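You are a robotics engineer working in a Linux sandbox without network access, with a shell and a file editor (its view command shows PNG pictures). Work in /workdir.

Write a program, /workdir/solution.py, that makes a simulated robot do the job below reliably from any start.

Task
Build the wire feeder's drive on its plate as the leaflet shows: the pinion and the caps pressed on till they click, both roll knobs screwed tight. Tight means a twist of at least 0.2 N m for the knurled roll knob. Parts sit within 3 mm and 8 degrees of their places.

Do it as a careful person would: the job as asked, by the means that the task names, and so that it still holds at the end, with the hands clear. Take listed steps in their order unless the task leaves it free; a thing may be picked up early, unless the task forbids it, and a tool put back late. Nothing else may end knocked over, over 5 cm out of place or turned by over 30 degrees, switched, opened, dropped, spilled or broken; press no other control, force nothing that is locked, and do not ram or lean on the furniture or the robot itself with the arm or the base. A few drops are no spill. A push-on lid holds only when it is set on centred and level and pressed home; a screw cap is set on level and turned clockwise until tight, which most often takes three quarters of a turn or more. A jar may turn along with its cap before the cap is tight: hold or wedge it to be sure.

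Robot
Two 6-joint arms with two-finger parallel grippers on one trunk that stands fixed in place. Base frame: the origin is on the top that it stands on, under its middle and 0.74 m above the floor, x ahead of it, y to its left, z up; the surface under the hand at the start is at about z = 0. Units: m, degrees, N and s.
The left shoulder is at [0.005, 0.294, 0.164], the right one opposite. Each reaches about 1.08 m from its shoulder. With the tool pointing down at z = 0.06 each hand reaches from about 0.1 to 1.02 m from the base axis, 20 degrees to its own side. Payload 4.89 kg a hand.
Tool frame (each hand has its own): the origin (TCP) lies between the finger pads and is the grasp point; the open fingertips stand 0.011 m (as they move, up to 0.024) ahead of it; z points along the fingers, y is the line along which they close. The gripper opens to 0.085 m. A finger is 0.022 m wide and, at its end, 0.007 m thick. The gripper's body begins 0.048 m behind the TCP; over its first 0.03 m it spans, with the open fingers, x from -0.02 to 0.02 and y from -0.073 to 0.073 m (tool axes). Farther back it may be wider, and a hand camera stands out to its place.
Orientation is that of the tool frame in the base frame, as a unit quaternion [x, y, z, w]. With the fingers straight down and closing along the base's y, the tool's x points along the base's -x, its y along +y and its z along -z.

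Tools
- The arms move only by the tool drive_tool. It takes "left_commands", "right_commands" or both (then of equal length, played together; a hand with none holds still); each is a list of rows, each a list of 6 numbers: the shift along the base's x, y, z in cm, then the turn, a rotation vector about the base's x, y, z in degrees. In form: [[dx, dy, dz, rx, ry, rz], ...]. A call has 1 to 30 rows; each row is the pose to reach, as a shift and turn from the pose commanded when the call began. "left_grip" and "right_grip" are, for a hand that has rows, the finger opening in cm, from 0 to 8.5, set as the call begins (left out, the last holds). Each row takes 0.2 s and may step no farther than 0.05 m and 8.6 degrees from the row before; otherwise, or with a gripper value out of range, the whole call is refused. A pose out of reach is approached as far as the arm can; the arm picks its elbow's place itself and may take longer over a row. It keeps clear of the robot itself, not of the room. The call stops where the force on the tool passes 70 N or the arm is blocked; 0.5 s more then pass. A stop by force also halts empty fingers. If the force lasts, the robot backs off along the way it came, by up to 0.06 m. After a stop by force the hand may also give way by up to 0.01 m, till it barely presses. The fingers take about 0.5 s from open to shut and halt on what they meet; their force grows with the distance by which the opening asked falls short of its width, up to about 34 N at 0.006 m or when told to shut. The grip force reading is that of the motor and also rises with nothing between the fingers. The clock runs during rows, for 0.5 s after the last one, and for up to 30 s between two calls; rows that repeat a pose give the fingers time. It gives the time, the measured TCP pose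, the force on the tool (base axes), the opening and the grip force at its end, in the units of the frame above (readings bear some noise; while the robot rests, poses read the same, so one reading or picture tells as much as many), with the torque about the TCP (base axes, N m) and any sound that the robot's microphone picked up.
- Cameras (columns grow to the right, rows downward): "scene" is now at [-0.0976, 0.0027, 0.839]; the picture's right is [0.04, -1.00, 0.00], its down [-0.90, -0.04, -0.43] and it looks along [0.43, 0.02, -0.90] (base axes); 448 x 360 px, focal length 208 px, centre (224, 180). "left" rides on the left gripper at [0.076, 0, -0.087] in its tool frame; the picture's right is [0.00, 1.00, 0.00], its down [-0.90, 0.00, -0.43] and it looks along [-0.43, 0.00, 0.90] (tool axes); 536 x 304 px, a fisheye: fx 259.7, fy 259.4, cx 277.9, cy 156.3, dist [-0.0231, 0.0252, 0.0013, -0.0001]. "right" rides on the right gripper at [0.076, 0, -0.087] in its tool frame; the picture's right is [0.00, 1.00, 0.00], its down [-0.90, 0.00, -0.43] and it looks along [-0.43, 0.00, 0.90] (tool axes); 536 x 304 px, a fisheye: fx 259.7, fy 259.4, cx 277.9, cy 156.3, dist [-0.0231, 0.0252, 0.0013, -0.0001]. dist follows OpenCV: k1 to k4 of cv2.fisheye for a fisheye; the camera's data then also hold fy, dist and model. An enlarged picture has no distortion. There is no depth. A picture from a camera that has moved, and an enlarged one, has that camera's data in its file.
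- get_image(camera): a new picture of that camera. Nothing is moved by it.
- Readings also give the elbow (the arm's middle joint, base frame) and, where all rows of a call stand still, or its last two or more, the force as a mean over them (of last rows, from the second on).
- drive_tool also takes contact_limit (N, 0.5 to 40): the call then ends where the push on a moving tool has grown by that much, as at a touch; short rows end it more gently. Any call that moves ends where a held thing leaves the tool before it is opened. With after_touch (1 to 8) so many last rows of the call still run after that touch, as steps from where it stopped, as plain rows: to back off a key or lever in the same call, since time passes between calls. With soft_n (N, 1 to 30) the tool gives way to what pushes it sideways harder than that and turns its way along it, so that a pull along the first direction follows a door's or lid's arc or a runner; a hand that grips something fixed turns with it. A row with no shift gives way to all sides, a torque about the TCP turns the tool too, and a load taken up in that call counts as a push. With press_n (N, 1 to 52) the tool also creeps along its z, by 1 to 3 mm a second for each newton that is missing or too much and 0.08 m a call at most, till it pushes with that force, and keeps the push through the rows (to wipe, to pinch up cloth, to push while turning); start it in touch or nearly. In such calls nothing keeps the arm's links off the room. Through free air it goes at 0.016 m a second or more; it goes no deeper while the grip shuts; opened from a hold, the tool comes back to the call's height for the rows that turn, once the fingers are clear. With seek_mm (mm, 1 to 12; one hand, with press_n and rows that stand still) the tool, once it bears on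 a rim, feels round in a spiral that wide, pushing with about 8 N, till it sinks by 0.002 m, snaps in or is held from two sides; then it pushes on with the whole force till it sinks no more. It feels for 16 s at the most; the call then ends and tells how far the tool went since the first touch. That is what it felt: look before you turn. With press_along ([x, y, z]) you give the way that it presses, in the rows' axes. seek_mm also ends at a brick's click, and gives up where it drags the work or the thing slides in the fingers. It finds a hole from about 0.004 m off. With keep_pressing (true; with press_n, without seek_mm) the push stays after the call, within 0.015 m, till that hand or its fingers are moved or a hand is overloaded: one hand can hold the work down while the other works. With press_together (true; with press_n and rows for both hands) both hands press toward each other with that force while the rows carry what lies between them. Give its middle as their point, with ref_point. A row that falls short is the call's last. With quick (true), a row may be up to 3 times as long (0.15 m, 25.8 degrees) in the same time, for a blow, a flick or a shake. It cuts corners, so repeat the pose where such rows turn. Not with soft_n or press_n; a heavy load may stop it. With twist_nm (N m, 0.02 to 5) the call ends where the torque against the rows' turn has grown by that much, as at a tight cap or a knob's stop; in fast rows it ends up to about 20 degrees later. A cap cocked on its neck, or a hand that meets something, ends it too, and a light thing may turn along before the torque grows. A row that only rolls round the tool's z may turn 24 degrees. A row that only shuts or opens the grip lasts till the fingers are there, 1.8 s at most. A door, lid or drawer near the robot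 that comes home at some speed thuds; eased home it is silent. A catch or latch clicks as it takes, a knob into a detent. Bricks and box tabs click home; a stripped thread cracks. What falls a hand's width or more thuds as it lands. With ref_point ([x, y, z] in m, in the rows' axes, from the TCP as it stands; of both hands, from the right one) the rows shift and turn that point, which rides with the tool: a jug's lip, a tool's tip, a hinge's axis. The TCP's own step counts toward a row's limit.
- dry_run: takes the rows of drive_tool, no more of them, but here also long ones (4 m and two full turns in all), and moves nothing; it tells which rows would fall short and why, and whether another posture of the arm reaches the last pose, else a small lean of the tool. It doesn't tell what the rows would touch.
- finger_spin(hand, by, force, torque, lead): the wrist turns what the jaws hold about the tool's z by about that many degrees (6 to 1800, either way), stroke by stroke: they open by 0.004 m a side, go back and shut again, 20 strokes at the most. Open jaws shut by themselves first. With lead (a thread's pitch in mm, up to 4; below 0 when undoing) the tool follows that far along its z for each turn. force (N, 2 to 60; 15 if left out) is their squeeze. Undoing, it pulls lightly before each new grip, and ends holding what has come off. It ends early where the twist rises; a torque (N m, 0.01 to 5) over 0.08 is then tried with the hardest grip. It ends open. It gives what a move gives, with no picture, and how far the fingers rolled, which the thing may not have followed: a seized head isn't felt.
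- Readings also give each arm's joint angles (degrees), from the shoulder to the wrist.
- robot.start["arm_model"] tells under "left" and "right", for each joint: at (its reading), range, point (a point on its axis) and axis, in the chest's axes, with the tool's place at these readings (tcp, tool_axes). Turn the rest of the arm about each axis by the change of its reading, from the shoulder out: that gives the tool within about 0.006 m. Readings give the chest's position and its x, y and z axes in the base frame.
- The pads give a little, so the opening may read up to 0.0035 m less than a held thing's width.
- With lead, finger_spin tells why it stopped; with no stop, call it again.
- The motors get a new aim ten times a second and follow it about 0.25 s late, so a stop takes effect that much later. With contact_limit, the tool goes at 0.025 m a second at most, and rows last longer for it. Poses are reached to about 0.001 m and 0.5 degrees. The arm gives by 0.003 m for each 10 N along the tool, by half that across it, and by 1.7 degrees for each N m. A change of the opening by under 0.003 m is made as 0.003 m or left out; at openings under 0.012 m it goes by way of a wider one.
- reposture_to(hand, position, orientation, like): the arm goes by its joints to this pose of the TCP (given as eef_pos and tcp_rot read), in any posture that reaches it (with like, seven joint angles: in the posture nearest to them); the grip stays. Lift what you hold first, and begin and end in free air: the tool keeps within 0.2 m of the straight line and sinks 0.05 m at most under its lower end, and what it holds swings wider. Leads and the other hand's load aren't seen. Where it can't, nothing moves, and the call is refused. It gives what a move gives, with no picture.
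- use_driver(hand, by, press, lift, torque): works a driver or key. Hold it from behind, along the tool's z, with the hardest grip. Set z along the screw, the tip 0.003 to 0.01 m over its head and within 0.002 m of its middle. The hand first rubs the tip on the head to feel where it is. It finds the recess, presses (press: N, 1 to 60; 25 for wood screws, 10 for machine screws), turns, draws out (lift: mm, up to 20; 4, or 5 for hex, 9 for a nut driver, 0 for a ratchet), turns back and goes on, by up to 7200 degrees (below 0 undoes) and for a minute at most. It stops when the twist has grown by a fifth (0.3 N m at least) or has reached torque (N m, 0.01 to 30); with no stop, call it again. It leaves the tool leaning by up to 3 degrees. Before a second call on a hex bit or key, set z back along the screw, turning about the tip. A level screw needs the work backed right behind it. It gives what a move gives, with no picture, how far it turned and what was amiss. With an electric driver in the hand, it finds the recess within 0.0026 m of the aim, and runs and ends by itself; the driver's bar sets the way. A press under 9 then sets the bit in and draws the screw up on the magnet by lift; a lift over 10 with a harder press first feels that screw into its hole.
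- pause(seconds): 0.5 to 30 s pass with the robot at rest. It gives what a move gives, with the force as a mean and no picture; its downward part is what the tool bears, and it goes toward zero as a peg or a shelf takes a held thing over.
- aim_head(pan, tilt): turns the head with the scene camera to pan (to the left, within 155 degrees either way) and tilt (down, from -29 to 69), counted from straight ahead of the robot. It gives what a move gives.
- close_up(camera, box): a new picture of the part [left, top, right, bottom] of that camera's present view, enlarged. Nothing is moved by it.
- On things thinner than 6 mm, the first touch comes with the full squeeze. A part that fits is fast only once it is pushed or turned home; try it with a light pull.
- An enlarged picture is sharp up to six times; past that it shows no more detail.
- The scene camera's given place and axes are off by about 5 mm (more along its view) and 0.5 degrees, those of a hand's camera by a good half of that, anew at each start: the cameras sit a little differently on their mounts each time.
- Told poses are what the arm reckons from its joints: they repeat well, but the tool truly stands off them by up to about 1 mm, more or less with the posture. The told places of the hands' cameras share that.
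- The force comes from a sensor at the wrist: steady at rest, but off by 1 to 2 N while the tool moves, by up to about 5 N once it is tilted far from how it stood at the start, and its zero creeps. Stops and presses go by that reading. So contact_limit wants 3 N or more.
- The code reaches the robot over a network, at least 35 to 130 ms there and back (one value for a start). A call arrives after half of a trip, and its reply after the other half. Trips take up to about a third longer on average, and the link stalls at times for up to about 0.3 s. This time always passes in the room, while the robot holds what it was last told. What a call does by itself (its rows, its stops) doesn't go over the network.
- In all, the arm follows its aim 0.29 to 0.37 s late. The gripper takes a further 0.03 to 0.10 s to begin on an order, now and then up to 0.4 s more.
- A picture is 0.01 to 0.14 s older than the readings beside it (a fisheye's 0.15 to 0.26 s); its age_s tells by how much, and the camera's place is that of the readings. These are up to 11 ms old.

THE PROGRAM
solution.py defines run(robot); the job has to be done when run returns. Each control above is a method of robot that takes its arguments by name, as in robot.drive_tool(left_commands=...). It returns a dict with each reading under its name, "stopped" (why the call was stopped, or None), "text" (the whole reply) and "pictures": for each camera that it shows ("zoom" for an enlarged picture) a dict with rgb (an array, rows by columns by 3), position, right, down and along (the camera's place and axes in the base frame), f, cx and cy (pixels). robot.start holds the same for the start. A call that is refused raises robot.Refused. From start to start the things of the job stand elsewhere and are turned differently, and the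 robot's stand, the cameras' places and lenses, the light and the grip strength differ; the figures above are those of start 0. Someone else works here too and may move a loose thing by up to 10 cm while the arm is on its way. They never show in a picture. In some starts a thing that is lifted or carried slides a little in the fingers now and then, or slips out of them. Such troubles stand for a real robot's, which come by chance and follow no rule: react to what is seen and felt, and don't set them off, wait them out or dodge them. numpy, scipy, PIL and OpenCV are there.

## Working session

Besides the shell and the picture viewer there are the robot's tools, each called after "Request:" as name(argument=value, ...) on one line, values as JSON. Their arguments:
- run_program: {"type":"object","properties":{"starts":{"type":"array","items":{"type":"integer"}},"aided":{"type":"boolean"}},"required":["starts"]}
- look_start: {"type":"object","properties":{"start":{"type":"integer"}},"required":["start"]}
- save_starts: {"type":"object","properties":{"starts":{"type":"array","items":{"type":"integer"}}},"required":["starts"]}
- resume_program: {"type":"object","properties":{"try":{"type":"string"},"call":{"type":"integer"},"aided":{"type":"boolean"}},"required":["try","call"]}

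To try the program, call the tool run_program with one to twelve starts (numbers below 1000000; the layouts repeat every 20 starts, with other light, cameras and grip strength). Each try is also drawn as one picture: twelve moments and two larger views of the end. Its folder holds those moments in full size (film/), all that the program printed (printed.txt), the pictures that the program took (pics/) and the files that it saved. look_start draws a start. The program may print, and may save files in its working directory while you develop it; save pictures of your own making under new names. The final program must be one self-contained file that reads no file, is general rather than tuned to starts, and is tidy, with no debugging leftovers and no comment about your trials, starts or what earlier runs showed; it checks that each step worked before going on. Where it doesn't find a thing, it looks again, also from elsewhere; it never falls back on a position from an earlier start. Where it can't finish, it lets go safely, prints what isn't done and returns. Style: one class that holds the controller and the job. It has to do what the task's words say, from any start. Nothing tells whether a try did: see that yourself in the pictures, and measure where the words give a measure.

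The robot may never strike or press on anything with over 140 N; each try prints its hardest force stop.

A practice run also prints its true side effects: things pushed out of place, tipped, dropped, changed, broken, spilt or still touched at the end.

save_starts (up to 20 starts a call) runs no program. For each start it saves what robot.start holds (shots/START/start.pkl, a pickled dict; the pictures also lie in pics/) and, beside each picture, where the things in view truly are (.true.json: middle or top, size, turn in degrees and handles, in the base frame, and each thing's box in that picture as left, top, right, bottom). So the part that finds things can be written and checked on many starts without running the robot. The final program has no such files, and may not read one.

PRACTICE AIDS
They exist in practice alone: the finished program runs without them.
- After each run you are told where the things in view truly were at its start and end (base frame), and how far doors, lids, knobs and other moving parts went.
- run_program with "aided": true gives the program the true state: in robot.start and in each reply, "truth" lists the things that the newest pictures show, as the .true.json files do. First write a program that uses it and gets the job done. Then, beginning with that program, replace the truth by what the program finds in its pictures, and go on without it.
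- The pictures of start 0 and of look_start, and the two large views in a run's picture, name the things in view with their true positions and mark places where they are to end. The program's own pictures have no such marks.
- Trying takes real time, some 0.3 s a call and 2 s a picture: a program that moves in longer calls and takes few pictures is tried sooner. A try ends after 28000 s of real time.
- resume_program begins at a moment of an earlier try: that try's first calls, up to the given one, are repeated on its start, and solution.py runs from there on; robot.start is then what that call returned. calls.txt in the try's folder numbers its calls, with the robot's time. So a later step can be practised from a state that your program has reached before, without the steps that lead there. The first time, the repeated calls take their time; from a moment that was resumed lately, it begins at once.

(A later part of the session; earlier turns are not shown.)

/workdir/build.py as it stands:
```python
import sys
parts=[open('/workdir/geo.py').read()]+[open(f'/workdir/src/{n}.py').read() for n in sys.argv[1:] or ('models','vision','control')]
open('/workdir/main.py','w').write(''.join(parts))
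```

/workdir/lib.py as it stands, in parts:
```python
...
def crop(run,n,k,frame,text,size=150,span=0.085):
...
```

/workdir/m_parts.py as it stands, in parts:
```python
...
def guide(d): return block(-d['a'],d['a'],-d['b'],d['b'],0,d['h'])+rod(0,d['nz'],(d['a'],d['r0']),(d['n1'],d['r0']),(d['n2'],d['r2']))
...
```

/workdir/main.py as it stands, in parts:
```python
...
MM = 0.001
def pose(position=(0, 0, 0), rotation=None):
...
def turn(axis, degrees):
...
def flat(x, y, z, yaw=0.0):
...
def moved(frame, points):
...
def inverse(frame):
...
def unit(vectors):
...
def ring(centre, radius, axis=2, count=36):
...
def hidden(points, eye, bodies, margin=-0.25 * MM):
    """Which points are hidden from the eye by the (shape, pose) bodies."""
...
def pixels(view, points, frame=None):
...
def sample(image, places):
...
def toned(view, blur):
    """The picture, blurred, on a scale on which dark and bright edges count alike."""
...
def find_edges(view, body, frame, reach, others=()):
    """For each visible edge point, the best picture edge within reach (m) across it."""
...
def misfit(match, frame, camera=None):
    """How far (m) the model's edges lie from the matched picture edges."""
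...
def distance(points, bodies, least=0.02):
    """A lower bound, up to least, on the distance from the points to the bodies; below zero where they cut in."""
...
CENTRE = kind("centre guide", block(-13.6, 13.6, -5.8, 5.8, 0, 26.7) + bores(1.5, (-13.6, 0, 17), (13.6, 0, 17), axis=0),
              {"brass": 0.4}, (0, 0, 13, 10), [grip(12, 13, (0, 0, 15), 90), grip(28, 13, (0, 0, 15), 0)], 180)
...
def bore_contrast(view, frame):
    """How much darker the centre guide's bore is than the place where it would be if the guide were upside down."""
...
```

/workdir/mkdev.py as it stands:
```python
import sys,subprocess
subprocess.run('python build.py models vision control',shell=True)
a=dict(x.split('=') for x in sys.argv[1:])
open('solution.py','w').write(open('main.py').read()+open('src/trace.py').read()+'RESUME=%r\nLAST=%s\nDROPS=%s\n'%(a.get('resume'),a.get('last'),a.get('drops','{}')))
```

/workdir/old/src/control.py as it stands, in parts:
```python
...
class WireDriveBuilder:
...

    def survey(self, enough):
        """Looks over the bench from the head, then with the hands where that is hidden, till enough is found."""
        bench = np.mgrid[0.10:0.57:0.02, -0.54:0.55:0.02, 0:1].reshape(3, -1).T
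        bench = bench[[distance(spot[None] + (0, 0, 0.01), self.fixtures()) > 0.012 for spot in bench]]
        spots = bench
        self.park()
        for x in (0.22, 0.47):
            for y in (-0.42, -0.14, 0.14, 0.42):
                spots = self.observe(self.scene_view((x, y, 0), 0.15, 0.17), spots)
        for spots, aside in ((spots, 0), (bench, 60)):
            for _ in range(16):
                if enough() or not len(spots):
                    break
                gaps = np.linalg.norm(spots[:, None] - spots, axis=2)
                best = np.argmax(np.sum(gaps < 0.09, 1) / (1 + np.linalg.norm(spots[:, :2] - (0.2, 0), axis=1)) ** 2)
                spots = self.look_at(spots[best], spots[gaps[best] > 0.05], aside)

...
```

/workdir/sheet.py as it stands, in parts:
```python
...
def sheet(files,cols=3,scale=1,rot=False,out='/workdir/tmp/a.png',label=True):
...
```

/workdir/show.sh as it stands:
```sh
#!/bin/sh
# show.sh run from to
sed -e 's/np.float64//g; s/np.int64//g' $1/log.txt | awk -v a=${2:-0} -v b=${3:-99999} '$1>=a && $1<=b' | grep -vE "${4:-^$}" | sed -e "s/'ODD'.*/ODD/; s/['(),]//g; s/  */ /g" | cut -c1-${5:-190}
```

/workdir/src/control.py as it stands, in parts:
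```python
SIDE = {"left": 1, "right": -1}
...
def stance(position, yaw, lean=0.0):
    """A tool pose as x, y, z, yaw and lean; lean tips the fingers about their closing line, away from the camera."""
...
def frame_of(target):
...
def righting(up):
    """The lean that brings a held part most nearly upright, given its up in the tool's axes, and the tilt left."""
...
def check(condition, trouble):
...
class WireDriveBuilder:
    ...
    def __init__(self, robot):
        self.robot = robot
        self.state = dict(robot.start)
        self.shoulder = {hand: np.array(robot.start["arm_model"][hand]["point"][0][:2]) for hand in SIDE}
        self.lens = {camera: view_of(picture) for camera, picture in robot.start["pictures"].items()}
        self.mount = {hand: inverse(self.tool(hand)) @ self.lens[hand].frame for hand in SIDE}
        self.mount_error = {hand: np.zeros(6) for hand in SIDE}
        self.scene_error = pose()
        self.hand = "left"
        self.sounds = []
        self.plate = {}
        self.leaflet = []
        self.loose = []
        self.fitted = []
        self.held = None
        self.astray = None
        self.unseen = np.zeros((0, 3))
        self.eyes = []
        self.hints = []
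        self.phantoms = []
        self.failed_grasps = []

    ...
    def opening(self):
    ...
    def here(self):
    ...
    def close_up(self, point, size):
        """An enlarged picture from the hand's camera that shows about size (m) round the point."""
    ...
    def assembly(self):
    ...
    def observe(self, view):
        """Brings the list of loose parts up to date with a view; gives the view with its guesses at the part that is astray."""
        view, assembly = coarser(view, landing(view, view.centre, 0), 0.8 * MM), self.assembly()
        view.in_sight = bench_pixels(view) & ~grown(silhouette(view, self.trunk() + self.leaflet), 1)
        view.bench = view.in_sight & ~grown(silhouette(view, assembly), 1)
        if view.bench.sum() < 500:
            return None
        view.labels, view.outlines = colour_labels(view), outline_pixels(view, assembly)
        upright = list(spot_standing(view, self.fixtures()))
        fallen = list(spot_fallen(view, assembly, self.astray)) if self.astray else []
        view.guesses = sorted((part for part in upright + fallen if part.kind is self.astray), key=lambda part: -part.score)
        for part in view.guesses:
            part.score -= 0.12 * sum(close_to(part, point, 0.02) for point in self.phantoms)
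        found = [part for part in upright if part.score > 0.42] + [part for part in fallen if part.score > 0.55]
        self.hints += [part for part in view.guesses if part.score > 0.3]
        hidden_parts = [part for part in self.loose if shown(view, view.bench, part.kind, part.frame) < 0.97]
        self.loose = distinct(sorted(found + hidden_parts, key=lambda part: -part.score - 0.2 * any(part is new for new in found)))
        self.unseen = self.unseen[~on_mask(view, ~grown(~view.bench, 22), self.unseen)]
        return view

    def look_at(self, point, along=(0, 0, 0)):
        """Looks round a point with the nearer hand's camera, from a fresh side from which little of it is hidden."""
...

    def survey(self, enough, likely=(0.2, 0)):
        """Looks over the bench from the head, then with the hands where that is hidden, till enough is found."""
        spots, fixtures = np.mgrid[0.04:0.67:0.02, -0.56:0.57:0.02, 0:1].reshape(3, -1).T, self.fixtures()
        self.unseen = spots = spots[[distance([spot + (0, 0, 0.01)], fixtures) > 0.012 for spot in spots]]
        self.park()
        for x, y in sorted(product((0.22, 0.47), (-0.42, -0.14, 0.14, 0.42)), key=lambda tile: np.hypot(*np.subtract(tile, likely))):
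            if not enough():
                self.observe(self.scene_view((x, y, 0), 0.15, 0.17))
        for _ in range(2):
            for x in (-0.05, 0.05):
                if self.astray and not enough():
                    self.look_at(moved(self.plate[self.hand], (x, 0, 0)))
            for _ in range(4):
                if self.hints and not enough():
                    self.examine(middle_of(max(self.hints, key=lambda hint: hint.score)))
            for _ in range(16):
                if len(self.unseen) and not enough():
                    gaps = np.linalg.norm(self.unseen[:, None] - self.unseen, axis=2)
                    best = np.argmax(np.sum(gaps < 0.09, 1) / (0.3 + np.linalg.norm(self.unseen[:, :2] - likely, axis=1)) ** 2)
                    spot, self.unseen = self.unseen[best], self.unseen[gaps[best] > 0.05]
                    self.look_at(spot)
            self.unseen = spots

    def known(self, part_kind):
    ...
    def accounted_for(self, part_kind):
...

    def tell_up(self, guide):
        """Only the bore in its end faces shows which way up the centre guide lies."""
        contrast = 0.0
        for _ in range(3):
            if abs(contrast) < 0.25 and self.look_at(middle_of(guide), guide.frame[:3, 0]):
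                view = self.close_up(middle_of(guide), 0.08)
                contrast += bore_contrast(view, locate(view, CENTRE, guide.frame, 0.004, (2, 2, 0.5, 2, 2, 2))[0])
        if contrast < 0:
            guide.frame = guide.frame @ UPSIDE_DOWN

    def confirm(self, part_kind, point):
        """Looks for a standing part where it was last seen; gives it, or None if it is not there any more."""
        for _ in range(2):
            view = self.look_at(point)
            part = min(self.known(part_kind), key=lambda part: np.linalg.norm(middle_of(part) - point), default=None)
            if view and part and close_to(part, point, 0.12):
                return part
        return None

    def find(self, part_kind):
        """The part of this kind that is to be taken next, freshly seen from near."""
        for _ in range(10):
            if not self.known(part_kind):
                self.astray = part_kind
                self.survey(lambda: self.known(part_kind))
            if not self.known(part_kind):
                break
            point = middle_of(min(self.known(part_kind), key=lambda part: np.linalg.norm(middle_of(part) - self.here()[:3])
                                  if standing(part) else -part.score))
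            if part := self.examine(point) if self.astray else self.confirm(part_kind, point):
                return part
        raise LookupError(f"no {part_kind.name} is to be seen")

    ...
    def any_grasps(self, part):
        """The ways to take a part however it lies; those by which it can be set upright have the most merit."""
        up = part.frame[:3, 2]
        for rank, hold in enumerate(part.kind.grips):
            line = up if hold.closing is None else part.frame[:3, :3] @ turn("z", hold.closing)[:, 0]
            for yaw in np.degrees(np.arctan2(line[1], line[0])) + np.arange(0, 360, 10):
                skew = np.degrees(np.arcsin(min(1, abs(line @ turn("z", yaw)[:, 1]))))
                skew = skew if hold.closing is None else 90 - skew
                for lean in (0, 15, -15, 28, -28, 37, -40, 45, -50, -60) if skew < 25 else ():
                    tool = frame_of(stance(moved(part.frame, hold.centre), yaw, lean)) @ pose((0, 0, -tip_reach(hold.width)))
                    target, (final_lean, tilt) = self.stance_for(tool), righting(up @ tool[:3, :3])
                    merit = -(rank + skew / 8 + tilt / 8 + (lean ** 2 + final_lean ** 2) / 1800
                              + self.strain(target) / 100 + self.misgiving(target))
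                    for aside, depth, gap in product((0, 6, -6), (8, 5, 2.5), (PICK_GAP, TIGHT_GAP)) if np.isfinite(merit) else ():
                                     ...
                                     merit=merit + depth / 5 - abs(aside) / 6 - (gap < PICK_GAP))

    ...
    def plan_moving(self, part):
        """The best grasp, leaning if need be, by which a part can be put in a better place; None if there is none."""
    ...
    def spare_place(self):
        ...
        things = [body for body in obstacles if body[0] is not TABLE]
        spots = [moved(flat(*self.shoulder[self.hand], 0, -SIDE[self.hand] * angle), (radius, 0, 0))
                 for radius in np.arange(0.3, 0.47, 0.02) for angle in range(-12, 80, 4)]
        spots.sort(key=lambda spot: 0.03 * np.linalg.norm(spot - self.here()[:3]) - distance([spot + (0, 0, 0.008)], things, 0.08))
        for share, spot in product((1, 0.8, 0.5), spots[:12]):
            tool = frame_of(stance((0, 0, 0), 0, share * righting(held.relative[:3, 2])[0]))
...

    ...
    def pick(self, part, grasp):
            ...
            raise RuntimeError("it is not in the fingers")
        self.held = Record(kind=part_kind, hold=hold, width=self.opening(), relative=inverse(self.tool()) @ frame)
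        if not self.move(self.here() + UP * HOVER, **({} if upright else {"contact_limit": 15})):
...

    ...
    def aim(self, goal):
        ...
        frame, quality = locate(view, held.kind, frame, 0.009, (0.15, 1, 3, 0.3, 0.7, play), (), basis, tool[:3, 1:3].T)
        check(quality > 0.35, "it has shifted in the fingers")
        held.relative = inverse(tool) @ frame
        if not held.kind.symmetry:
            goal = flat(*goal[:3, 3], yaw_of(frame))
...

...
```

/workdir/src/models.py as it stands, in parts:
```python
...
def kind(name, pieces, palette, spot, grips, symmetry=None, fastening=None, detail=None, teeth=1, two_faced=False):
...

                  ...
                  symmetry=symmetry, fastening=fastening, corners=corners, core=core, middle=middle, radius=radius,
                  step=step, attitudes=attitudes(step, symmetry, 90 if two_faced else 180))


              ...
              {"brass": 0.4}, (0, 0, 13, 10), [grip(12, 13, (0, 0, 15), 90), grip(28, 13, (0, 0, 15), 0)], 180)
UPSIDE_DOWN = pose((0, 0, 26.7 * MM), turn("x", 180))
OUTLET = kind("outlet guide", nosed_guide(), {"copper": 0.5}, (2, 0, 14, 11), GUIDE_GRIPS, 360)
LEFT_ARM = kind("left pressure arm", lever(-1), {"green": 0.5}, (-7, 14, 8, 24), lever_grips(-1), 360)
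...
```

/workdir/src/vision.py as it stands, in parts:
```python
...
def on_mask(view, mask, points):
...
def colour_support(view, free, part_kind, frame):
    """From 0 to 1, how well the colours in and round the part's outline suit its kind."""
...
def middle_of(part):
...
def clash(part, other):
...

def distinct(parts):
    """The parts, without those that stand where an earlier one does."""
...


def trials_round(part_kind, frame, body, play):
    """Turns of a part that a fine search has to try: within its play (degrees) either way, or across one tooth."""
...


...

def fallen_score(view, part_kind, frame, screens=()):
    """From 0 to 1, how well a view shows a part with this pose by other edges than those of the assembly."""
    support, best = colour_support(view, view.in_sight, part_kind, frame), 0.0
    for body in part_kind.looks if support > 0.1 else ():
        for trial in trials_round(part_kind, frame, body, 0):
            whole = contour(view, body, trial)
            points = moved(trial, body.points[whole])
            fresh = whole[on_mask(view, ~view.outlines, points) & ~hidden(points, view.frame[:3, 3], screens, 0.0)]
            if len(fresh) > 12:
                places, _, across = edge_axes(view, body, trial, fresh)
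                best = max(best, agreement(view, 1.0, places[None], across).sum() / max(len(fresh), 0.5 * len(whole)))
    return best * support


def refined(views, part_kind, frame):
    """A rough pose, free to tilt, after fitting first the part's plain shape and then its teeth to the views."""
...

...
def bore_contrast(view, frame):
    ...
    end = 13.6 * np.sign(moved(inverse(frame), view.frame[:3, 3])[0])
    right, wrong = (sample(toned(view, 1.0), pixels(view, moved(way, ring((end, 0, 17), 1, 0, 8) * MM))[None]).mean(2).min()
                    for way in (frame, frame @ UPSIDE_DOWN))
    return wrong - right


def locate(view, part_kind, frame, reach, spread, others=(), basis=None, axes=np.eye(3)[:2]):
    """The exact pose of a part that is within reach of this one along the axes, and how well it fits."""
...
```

```bash
cd /workdir && python - <<'E'
def sub(path, old, new):
    s=open(path).read(); assert s.count(old)==1,(path,old,s.count(old)); open(path,'w').write(s.replace(old,new))
V='src/vision.py'; C='src/control.py'; M='src/models.py'
s=open(V).read(); a=s.index('def fallen_score'); b=s.index('def refined')
s=s[:a]+'''def fallen_score(view, part_kind, frame, screens=()):
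    """From 0 to 1, how well a view shows a part with this pose by other edges than those of the assembly."""
    match, eye = find_edges(view, part_kind.body, frame, 2 * MM), view.frame[:3, 3]
    if match is None:
        return 0.0
    points = moved(frame, match.points)
    fresh = on_mask(view, ~view.outlines, points) & ~hidden(points, eye, screens, 0.0)
    sharp = match.weight * (np.abs(misfit(match, frame)) < 1.3 * match.size)
    # A disc seen edge on is no more than a strip, and strips are everywhere.
    telling = min(1.0, 0.55 + abs(frame[:3, 2] @ unit(eye - frame[:3, 3]))) if part_kind.two_faced else 1.0
    return telling * colour_support(view, view.in_sight, part_kind, frame) * (sharp @ fresh) / max(fresh.sum(), len(fresh) / 2)


'''+s[b:]
a=s.index('def distinct'); b=s.index('def trials_round')
s=s[:a]+'''def distinct(parts, eye=None):
    """The parts, without those that stand where an earlier one does or, seen from the eye, in line with it."""
    def in_line(part, other):
        return eye is not None and np.linalg.norm(np.cross(middle_of(other) - eye, unit(middle_of(part) - eye))) < 0.012

    kept = []
    for part in parts:
        if not any(in_line(part, other) or clash(part, other) for other in kept):
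            kept.append(part)
    return kept


'''+s[b:]
open(V,'w').write(s)
sub(M,"step=step, attitudes=","step=step, two_faced=two_faced, attitudes=")
sub(C,"""        found = [part for part in upright if part.score > 0.42] + [part for part in fallen if part.score > 0.55]
        self.hints += [part for part in view.guesses if part.score > 0.3]
""","""        for part in fallen:
            part.score -= 0.1
        likely = [part for part in upright + fallen if part.score > (0.23 if part.kind is self.astray else 0.42)]
        likely = distinct(sorted(likely, key=lambda part: -part.score), view.frame[:3, 3])
        found = [part for part in likely if part.score > 0.42]
        self.hints += likely[len(found):]
""")
sub(C,"""            if not self.known(part_kind):
                self.astray = part_kind
                self.survey(lambda: self.known(part_kind))
""","""            if not (self.accounted_for(part_kind) if self.astray else self.known(part_kind)):
                self.astray = part_kind
                self.survey(lambda: self.accounted_for(part_kind))
""")
sub(C,"    def survey(self, enough, likely=(0.2, 0)):","    def survey(self, enough):")
sub(C,"np.hypot(*np.subtract(tile, likely))","np.hypot(*(tile - self.lost_at))")
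sub(C,"self.unseen[:, :2] - likely,","self.unseen[:, :2] - self.lost_at,")
sub(C,"        self.astray = None\n        self.unseen","        self.astray = None\n        self.lost_at = np.array([0.2, 0])\n        self.unseen")
sub(C,"""            self.astray = part_kind
            self.look_at(place)
        if not self.accounted_for(part_kind):
            self.survey(lambda: self.accounted_for(part_kind), place[:2])
""","""            self.astray, self.lost_at = part_kind, place[:2]
            self.look_at(place)
""")
sub(C,"""        check(quality > 0.35, "it has shifted in the fingers")
        held.relative = inverse(tool) @ frame
""","""        check(quality > max(0.35, 0.7 * held.quality), "it has shifted in the fingers")
        held.relative, held.quality = inverse(tool) @ frame, quality
""")
sub(C,"width=self.opening(), relative=","width=self.opening(), quality=0.0, relative=")
E
python build.py;  for r in 14 9 1; do ./show.sh runs/021_start$r 0 9999 "observe|look_at|reaches|spare_place|plan_fit|locate|let_go|recover|feel_down|find | pick | aim|seated|!! call|call drive" 150 | awk '/SEAT 3/,0' | cut -d' ' -f2,4- | head -48 ; echo; done
```

```text
349.8 SEAT 3 outlet guide
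375.4 STAGED DROP outlet guide 0.07 [178.9 -156.6 86.9 -53.2 0.5]
401.9 examine outlet guide [184.3 -162.1 12.9] tilt 0.0 score 0.67 truth [-0.3 -0.9 0.1] 0 0.7 cpu 6.1
435.7 examine outlet guide [131.8 -144.3 12.9] tilt 0.0 score 0.65 truth [0.2 -0.7 0.1] 0 0.3 cpu 5.6
470.9 call drive_tool 10 None None [310.6 -80.2 102.6] [-2.4 -5.2 8.8] 0.0161
476.9 SEAT 4 centre guide
495.6 STAGED DROP centre guide 0.47 [324.0 -79.2 155.7 101.1 0.1]
534.4 tell_up centre guide [356.1 -40.0 71.7] tilt 91.8 score 0.81 truth [-0.1 -1.0 0.3] 90 -180.0 cpu 4.5
534.4 examine centre guide [356.1 -40.0 71.7] tilt 91.8 score 0.81 truth [-0.1 -1.0 0.3] 90 -180.0 cpu 12.3
534.4 plan_moving [362.0 -44.8 93.0 137.0 0.0] -12.2 0.028 0.01 cpu 3.6
579.2 set_aside [169.9 -127.1 79.9 -39.8 -65.1]
598.2 tell_up centre guide [156.8 -113.7 5.8] tilt 94.8 score 0.8 truth [-0.8 -1.3 0.2] 90 179.5
598.2 examine centre guide [156.8 -113.7 5.8] tilt 94.8 score 0.8 truth [-0.8 -1.3 0.2] 90 179.5 cpu 4.0
598.2 plan_moving [155.5 -112.6 27.1 -39.5 0.0] -7.7 0.028 0.01
633.3 set_aside [173.5 -127.5 69.8 -39.8 -65.2]
652.7 tell_up centre guide [154.3 -109.7 6.5] tilt 88.1 score 0.8 truth [-0.3 -1.3 -0.5] 90 179.9 cpu 2.3
652.7 examine centre guide [154.3 -109.7 6.5] tilt 88.1 score 0.8 truth [-0.3 -1.3 -0.5] 90 179.9 cpu 5.2
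652.7 plan_moving [153.0 -108.7 25.4 -38.9 0.0] -7.1 0.028 0.01
697.1 tell_up centre guide [154.9 -109.9 7.0] tilt 93.6 score 0.84 truth [-0.9 -1.1 -1.0] 90 179.1 cpu 2.4
697.1 examine centre guide [154.9 -109.9 7.0] tilt 93.6 score 0.84 truth [-0.9 -1.1 -1.0] 90 179.1 cpu 5.7
697.1 plan_moving [149.5 -105.2 27.6 138.9 -15.0] -7.2 0.028 0.01
729.2 set_aside [139.9 -94.8 78.0 -100.2 44.8]
748.2 tell_up centre guide [136.7 -112.7 5.1] tilt 82.3 score 0.83 truth [0.3 -1.3 0.9] 90 179.9
748.2 examine centre guide [136.7 -112.7 5.1] tilt 82.3 score 0.83 truth [0.3 -1.3 0.9] 90 179.9 cpu 4.6
748.2 plan_moving [136.5 -114.3 26.8 80.1 0.0] -5.3 0.028 0.01
780.7 set_aside [150.6 -122.2 68.0 -39.8 -65.0]
800.6 tell_up centre guide [131.5 -104.8 6.1] tilt 91.7 score 0.78 truth [-0.5 -1.2 -0.1] 90 179.5 cpu 2.5
800.6 examine centre guide [131.5 -104.8 6.1] tilt 91.7 score 0.78 truth [-0.5 -1.2 -0.1] 90 179.5 cpu 5.7
800.6 plan_moving [130.2 -103.7 24.9 -39.5 0.0] -7.3 0.028 0.01
829.8 !! set_aside RuntimeError it slipped out of the fingers
854.9 tell_up centre guide [144.0 -113.4 6.8] tilt 93.5 score 0.83 truth [-1.0 -1.6 -0.8] 90 179.7 cpu 2.6
854.9 examine centre guide [144.0 -113.4 6.8] tilt 93.5 score 0.83 truth [-1.0 -1.6 -0.8] 90 179.7 cpu 5.9
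854.9 plan_moving [142.7 -112.4 25.6 140.3 0.0] -8.4 0.028 0.01
882.1 set_aside [148.5 -113.6 74.0 160.1 44.9]
915.2 tell_up centre guide [138.8 -108.0 7.0] tilt 90.8 score 0.79 truth [-0.8 -1.0 -1.0] 90 89.9 cpu 6.0
915.2 examine centre guide [138.8 -108.0 7.0] tilt 90.8 score 0.79 truth [-0.8 -1.0 -1.0] 90 89.9 cpu 9.3
915.2 plan_moving [142.4 -97.9 27.3 70.1 -40.0] -4.7 0.028 0.01
949.6 set_aside [145.6 -71.1 73.3 -100.0 45.1]
969.0 tell_up centre guide [142.3 -89.0 13.5] tilt 89.5 score 0.78 truth [-0.3 -1.0 0.5] 90 -27.3 cpu 1.9
969.0 examine centre guide [142.3 -89.0 13.5] tilt 89.5 score 0.78 truth [-0.3 -1.0 0.5] 90 -27.3 cpu 5.4
969.0 plan_moving [151.5 -90.6 28.1 -9.3 -28.0] -3.1 0.012 0.01
997 [144.8 -79.5 76.2 -100.0 44.9]
1019 centre guide [142.7 -90.6 13.5] tilt 2.1 score 0.76 truth [-0.7 -1.4 0.5] 0 179.5 cpu 1.7
1019 centre guide [142.9 -91.1 13.4] tilt 0.0 score 0.76 truth [-0.9 -0.9 0.6] 0 179.5 cpu 5.3
1045 5 inlet guide
1062 DROP inlet guide 0.05 [164.0 166.8 85.5 -113.1 -0.3]
1115 inlet guide [158.9 159.1 12.9] tilt 0.0 score 0.66 truth [2.1 0.9 0.1] 0 -0.4 cpu 17.3
1146

313.9 SEAT 3 outlet guide
342.1 STAGED DROP outlet guide 0.39 [326.2 -136.7 137.0 -26.3 -0.0]
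343.7 call drive_tool None thud None [326.7 -136.3 137.0] [0.1 -0.5 0.1] 0.0282
370.7 examine outlet guide [333.0 -139.3 12.9] tilt 0.0 score 0.67 truth [-0.0 0.3 0.1] 0 0.0 cpu 8.3
370.7 plan_moving [331.4 -142.8 29.5 65.0 15.0] -0.1 0.037 0.01
396.5 set_aside [156.1 -117.4 74.5 39.7 15.0]
405.9 examine outlet guide [158.9 -116.1 12.9] tilt 0.0 score 0.67 truth [0.1 1.1 0.1] 0 -0.3 cpu 6.2
441.9 SEAT 4 centre guide
460.9 STAGED DROP centre guide 0.06 [223.7 -191.1 86.6 -45.0 -0.3]
494.6 tell_up centre guide [210.6 -204.2 4.5] tilt 82.1 score 0.79 truth [1.4 1.2 1.5] 90 179.7 cpu 2.8
494.6 examine centre guide [210.6 -204.2 4.5] tilt 82.1 score 0.79 truth [1.4 1.2 1.5] 90 179.7 cpu 7.2
494.6 plan_moving [209.5 -205.4 26.1 46.3 0.0] -5.8 0.028 0.01
523.5 set_aside [167.7 -146.7 69.1 -40.4 -64.8]
543.1 tell_up centre guide [148.4 -131.3 6.2] tilt 96.0 score 0.77 truth [0.6 0.3 -0.2] 90 -0.4
543.1 examine centre guide [148.4 -131.3 6.2] tilt 96.0 score 0.77 truth [0.6 0.3 -0.2] 90 -0.4 cpu 4.6
543.1 plan_moving [147.1 -130.3 27.4 -40.6 0.0] -7.8 0.028 0.01
574.3 set_aside [167.4 -146.0 69.7 -39.8 -64.8]
593.9 tell_up centre guide [148.7 -131.4 6.7] tilt 96.3 score 0.77 truth [0.3 0.4 -0.7] 90 -179.3
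593.9 examine centre guide [148.7 -131.4 6.7] tilt 96.3 score 0.77 truth [0.3 0.4 -0.7] 90 -179.3 cpu 4.4
593.9 plan_moving [147.4 -130.3 25.5 -40.7 0.0] -8.1 0.028 0.01
625.0 set_aside [165.4 -144.4 69.7 -40.0 -65.1]
654.0 tell_up centre guide [146.7 -132.9 7.0] tilt 86.1 score 0.72 truth [2.3 1.9 -1.0] 90 0.2 cpu 4.0
654.0 examine centre guide [146.7 -132.9 7.0] tilt 86.1 score 0.72 truth [2.3 1.9 -1.0] 90 0.2 cpu 7.0
654.0 plan_moving [155.0 -139.9 27.4 -40.2 -40.0] -6.5 0.028 0.01
686.8 set_aside [167.3 -148.3 72.4 139.8 44.9]
704.4 tell_up centre guide [151.4 -135.5 13.1] tilt 178.7 score 0.72 truth None cpu 1.6
704.4 examine centre guide [151.4 -135.5 13.1] tilt 178.7 score 0.72 truth None cpu 4.9
704.4 plan_moving [159.6 -142.5 24.6 -40.4 -60.0] -13.3 0.028 0.01
741.7 set_aside [163.1 -144.5 69.9 140.1 44.9]
759.1 tell_up centre guide [156.6 -141.7 5.6] tilt 95.7 score 0.78 truth [0.4 0.7 0.4] 90 -178.8 cpu 1.5
759.1 examine centre guide [156.6 -141.7 5.6] tilt 95.7 score 0.78 truth [0.4 0.7 0.4] 90 -178.8 cpu 5.0
759.1 plan_moving [151.0 -137.1 26.1 -39.2 15.0] -7.5 0.028 0.01
782.9 !! travel RuntimeError it slipped out of the fingers
782.9 !! set_aside RuntimeError it slipped out of the fingers
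808.0 tell_up centre guide [155.0 -136.7 13.6] tilt 179.0 score 0.75 truth [1.0 0.7 0.4] 180 180.0
808.0 examine centre guide [155.0 -136.7 13.6] tilt 179.0 score 0.75 truth [1.0 0.7 0.4] 180 180.0 cpu 4.8
808.0 plan_moving [163.4 -143.5 25.1 -39.0 -60.0] -13.2 0.028 0.01
845.2 set_aside [164.0 -143.3 69.4 140.0 44.9]
862.9 tell_up centre guide [158.3 -137.4 6.3] tilt 93.9 score 0.78 truth [0.7 0.4 -0.3] 90 0.1 cpu 1.6
862.9 examine centre guide [158.3 -137.4 6.3] tilt 93.9 score 0.78 truth [0.7 0.4 -0.3] 90 0.1 cpu 5.4
862.9 plan_moving [153.9 -131.7 26.9 -52.1 15.0] -7.1 0.028 0.01
907.2 tell_up centre guide [159.3 -135.5 5.1] tilt 94.3 score 0.77 truth [0.7 0.5 0.9] 90 -1.3 cpu 1.6
907.2 examine centre guide [159.3 -135.5 5.1] tilt 94.3 score 0.77 truth [0.7 0.5 0.9] 90 -1.3 cpu 5.3
907.2 plan_moving [158.3 -134.1 26.4 -54.7 0.0] -7.8 0.028 0.01
938.7 set_aside [166.2 -145.7 69.6 -40.3 -64.8]
958.9 tell_up centre guide [147.9 -130.9 6.4] tilt 93.5 score 0.79 truth [1.1 0.9 -0.4] 90 0.2 cpu 1.7
958.9 examine centre guide [147.9 -130.9 6.4] tilt 93.5 score 0.79 truth [1.1 0.9 -0.4] 90 0.2 cpu 5.4
958.9 plan_moving [146.7 -129.9 25.2 -40.2 0.0] -8.0 0.028 0.01

723.0 SEAT 3 outlet guide
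732.5 plan_moving [148.1 -207.0 30.9 58.0 -15.0] 1.2 0.016 0.01
752.8 set_aside [162.1 -126.7 76.0 39.8 -15.4]
772.5 STAGED DROP outlet guide 0.8 [280.2 -88.5 154.5 -64.1 -0.1]
800.6 examine outlet guide [276.8 -79.9 79.1] tilt 1.3 score 0.73 truth [0.2 -1.1 -0.1] 0 -0.8 cpu 8.4
800.6 plan_moving [280.3 -86.7 100.6 116.8 0.0] -0.1 0.016 0.01
832.8 set_aside [152.8 -119.9 79.3 40.1 0.1]
842.4 examine outlet guide [158.4 -114.6 12.9] tilt 0.0 score 0.64 truth [-0.4 -1.4 0.1] 0 -0.6 cpu 7.0
875.0 SEAT 4 centre guide
892.8 STAGED DROP centre guide 0.75 [301.2 -39.9 155.5 86.2 0.1]
948.4 tell_up centre guide [326.4 -44.4 72.4] tilt 92.5 score 0.82 truth [-0.4 -0.6 -0.4] 90 -1.1 cpu 14.8
948.4 examine centre guide [326.4 -44.4 72.4] tilt 92.5 score 0.82 truth [-0.4 -0.6 -0.4] 90 -1.1 cpu 22.9
948.4 plan_moving [339.3 -45.6 91.5 -2.9 -15.0] -21.1 0.028 0.005 cpu 7.1
1046 centre guide [326.6 -43.0 72.4] tilt 91.6 score 0.86 truth [-0.6 -1.0 -0.4] 90 0.8 cpu 4.2
1046 centre guide [326.6 -43.0 72.4] tilt 91.6 score 0.86 truth [-0.6 -1.0 -0.4] 90 0.8 cpu 16.3
1056 [339.4 -44.5 91.4 176.2 15.0] -19.5 0.028 0.01 cpu 7.7
1086 [276.5 -202.6 79.9 -19.8 -65.1]
1112 centre guide [263.2 -196.4 13.5] tilt 1.9 score 0.71 truth [-0.2 -1.6 0.5] 0 0.1 cpu 1.9
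1112 centre guide [263.4 -196.8 13.4] tilt 0.0 score 0.71 truth [-0.4 -1.2 0.6] 0 0.1 cpu 6.9
1144 5 inlet guide
1152 [214.3 225.1 30.9 -58.0 -15.0] 1.0 0.016 0.01
1172 [151.3 136.9 75.8 -39.8 -14.7]
1191 DROP inlet guide 0.84 [283.6 88.6 154.6 -81.8 0.0]
1309 inlet guide [284.9 80.9 78.7] tilt 0.2 score 0.72 truth [1.1 0.1 0.3] 0 0.0 cpu 47.5
1324 [283.7 88.4 97.3 -81.0 0.0] 0.5 0.016 0.01
1347 [153.2 121.2 76.5 -39.7 1.2]
1372 inlet guide [159.0 115.9 12.9] tilt 0.0 score 0.7 truth [1.0 0.1 0.1] 0 0.5 cpu 14.1
1406 drive_tool 10 None None [310.2 79.7 102.1] [-2.1 3.2 10.2] 0.016
1415
```

```bash
cd /workdir && rm -f tmp/a.png; python - <<'E'
from lib import *
ims=[]
for run in ('runs/021_start9','runs/021_start14'):
  for f in sorted(glob.glob(run+'/o*tell_up.jpg'))[:15]:
    n=int(os.path.basename(f)[1:4]); v,d=kept(run,n)
    ims.append(crop(run,n,CENTRE,d['out'],'%d %.2f'%(n,bore_contrast(v,d['out'])),160,0.05))
sheet(ims,8)
E
```

```text
(no output)
```

View /workdir/tmp/a.png

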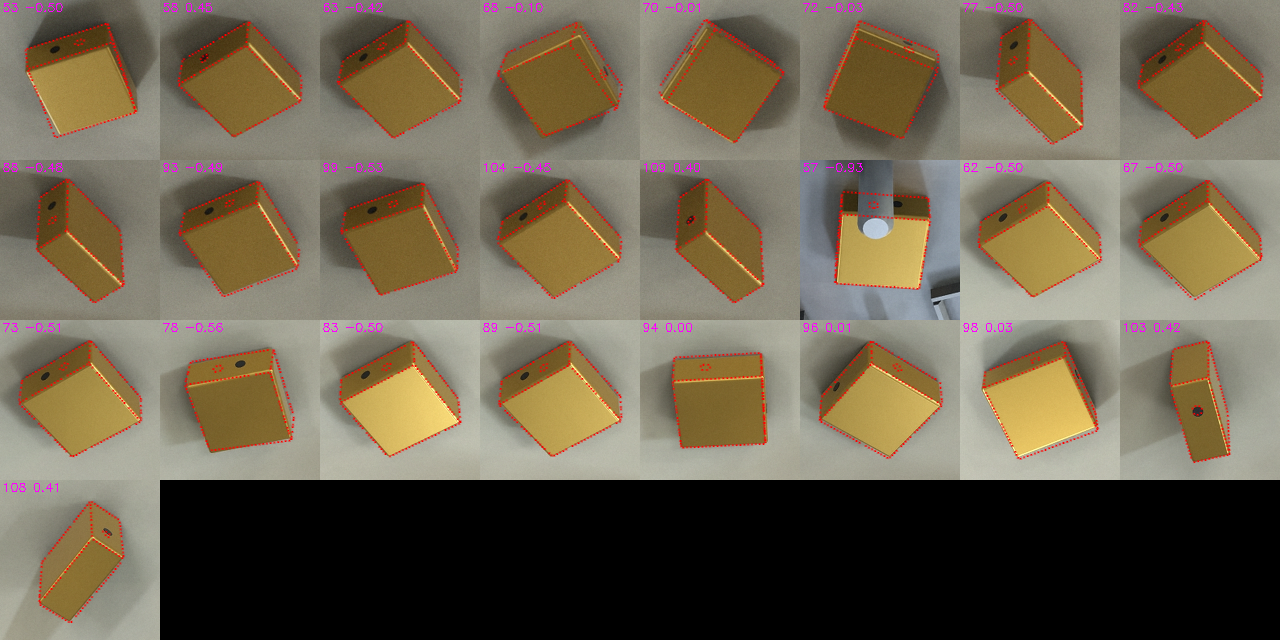

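```bash
cd /workdir && python - <<'E'
def sub(path, old, new):
    s=open(path).read(); assert s.count(old)==1,(path,old,s.count(old)); open(path,'w').write(s.replace(old,new))
V='src/vision.py'; C='src/control.py'; M='src/models.py'
sub(M,"""UPSIDE_DOWN = pose((0, 0, 26.7 * MM), turn("x", 180))
""","""QUARTER_TURNS = [pose(CENTRE.middle, turn("y", angle)) @ pose(-CENTRE.middle) for angle in (0, 90, 180, 270)]
""")
sub(V,"""    right, wrong = (sample(toned(view, 1.0), pixels(view, moved(way, ring((end, 0, 17), 1, 0, 8) * MM))[None]).mean(2).min()
                    for way in (frame, frame @ UPSIDE_DOWN))
    return wrong - right
""","""    places = pixels(view, moved(frame, np.array([ring((end, 0, height), 1, 0, 8) for height in (17, 9.7)]) * MM))
    right, wrong = sample(toned(view, 1.0), places).mean(2).min(1)
    return wrong - right
""")
s=open(C).read(); a=s.index('    def tell_up'); b=s.index('    def confirm')
s=s[:a]+'''    def tell_up(self, guide):
        """Only the bore in its end faces shows which way up the square centre guide lies."""
        contrasts = np.zeros(len(QUARTER_TURNS))
        for way in guide.frame @ QUARTER_TURNS:
            if contrasts.max() < 0.25 and self.look_at(middle_of(guide), way[:3, 0]):
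                view = self.close_up(middle_of(guide), 0.08)
                frame, _ = locate(view, CENTRE, guide.frame, 0.004, (2, 2, 0.5, 2, 2, 2))
                contrasts += [bore_contrast(view, turned) for turned in frame @ QUARTER_TURNS]
        guide.frame = guide.frame @ QUARTER_TURNS[contrasts.argmax()]

'''+s[b:]
open(C,'w').write(s)
sub(C,"merit = -(rank + skew / 8 + tilt / 8 + (lean","merit = -(rank + skew / 8 + tilt / 8 + 4 * (tilt > 12) + (lean")
sub(C,"""        spots = [moved(flat(*self.shoulder[self.hand], 0, -SIDE[self.hand] * angle), (radius, 0, 0))
                 for radius in np.arange(0.3, 0.47, 0.02) for angle in range(-12, 80, 4)]
        spots.sort(key=lambda spot: 0.03 * np.linalg.norm(spot - self.here()[:3]) - distance([spot + (0, 0, 0.008)], things, 0.08))
""","""        foot = np.r_[self.shoulder[self.hand], 0]
        spots = [moved(flat(*foot, -SIDE[self.hand] * angle), (radius, 0, 0))
                 for radius in np.arange(0.3, 0.51, 0.02) for angle in range(-12, 80, 4)]
        spots.sort(key=lambda spot: 0.03 * np.linalg.norm(spot - self.here()[:3]) - 0.25 * min(0.4, np.linalg.norm(spot - foot))
                   - distance([spot + (0, 0, 0.008)], things, 0.08))
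""")
E
python build.py; python - <<'E'
from lib import *
for run,n in (('runs/021_start9',68),('runs/021_start9',63),('runs/021_start14',94),('runs/021_start14',96),('runs/021_start14',98),('runs/021_start14',103),('runs/021_start14',108)):
    v,d=kept(run,n); print(n,np.round([bore_contrast(v,f) for f in d['out']@QUARTER_TURNS],2))
class F(Fake):
    def reaches(s,*a): return True
v,d=kept('runs/021_start9',63); b=F(d); p=Record(kind=CENTRE,frame=d['out']@QUARTER_TURNS[2])
for xy in ((0,0),(0.3,-0.33)):
    p.frame=pose((*xy,0))@p.frame
    g=b.plan_moving(p); print(g.stance.round(3),g.merit,righting(p.frame[:3,2]@frame_of(g.stance)[:3,:3]))
E
python mkdev.py "drops={n:(0.05,0.9) for n in range(6,20)}"
```

```text
68 [-0.1  -0.01  0.1   0.01]
63 [-0.42  0.    0.42 -0.  ]
94 [ 0.   -0.05 -0.    0.05]
96 [ 0.01  0.42 -0.01 -0.42]
98 [ 0.03  0.36 -0.03 -0.36]
103 [ 0.42  0.01 -0.42 -0.01]
108 [ 0.41 -0.02 -0.41  0.02]
[ 1.4700e-01 -1.3000e-01  2.8000e-02 -3.8363e+01  0.0000e+00] -11.81559042499677 (np.float64(-65.0), np.float64(29.470043641331596))
[ 4.4100e-01 -4.5500e-01  2.7000e-02 -3.8363e+01  3.7000e+01] -5.342398998896649 (np.float64(-57.468923102631805), np.float64(0.269364293233325))
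```

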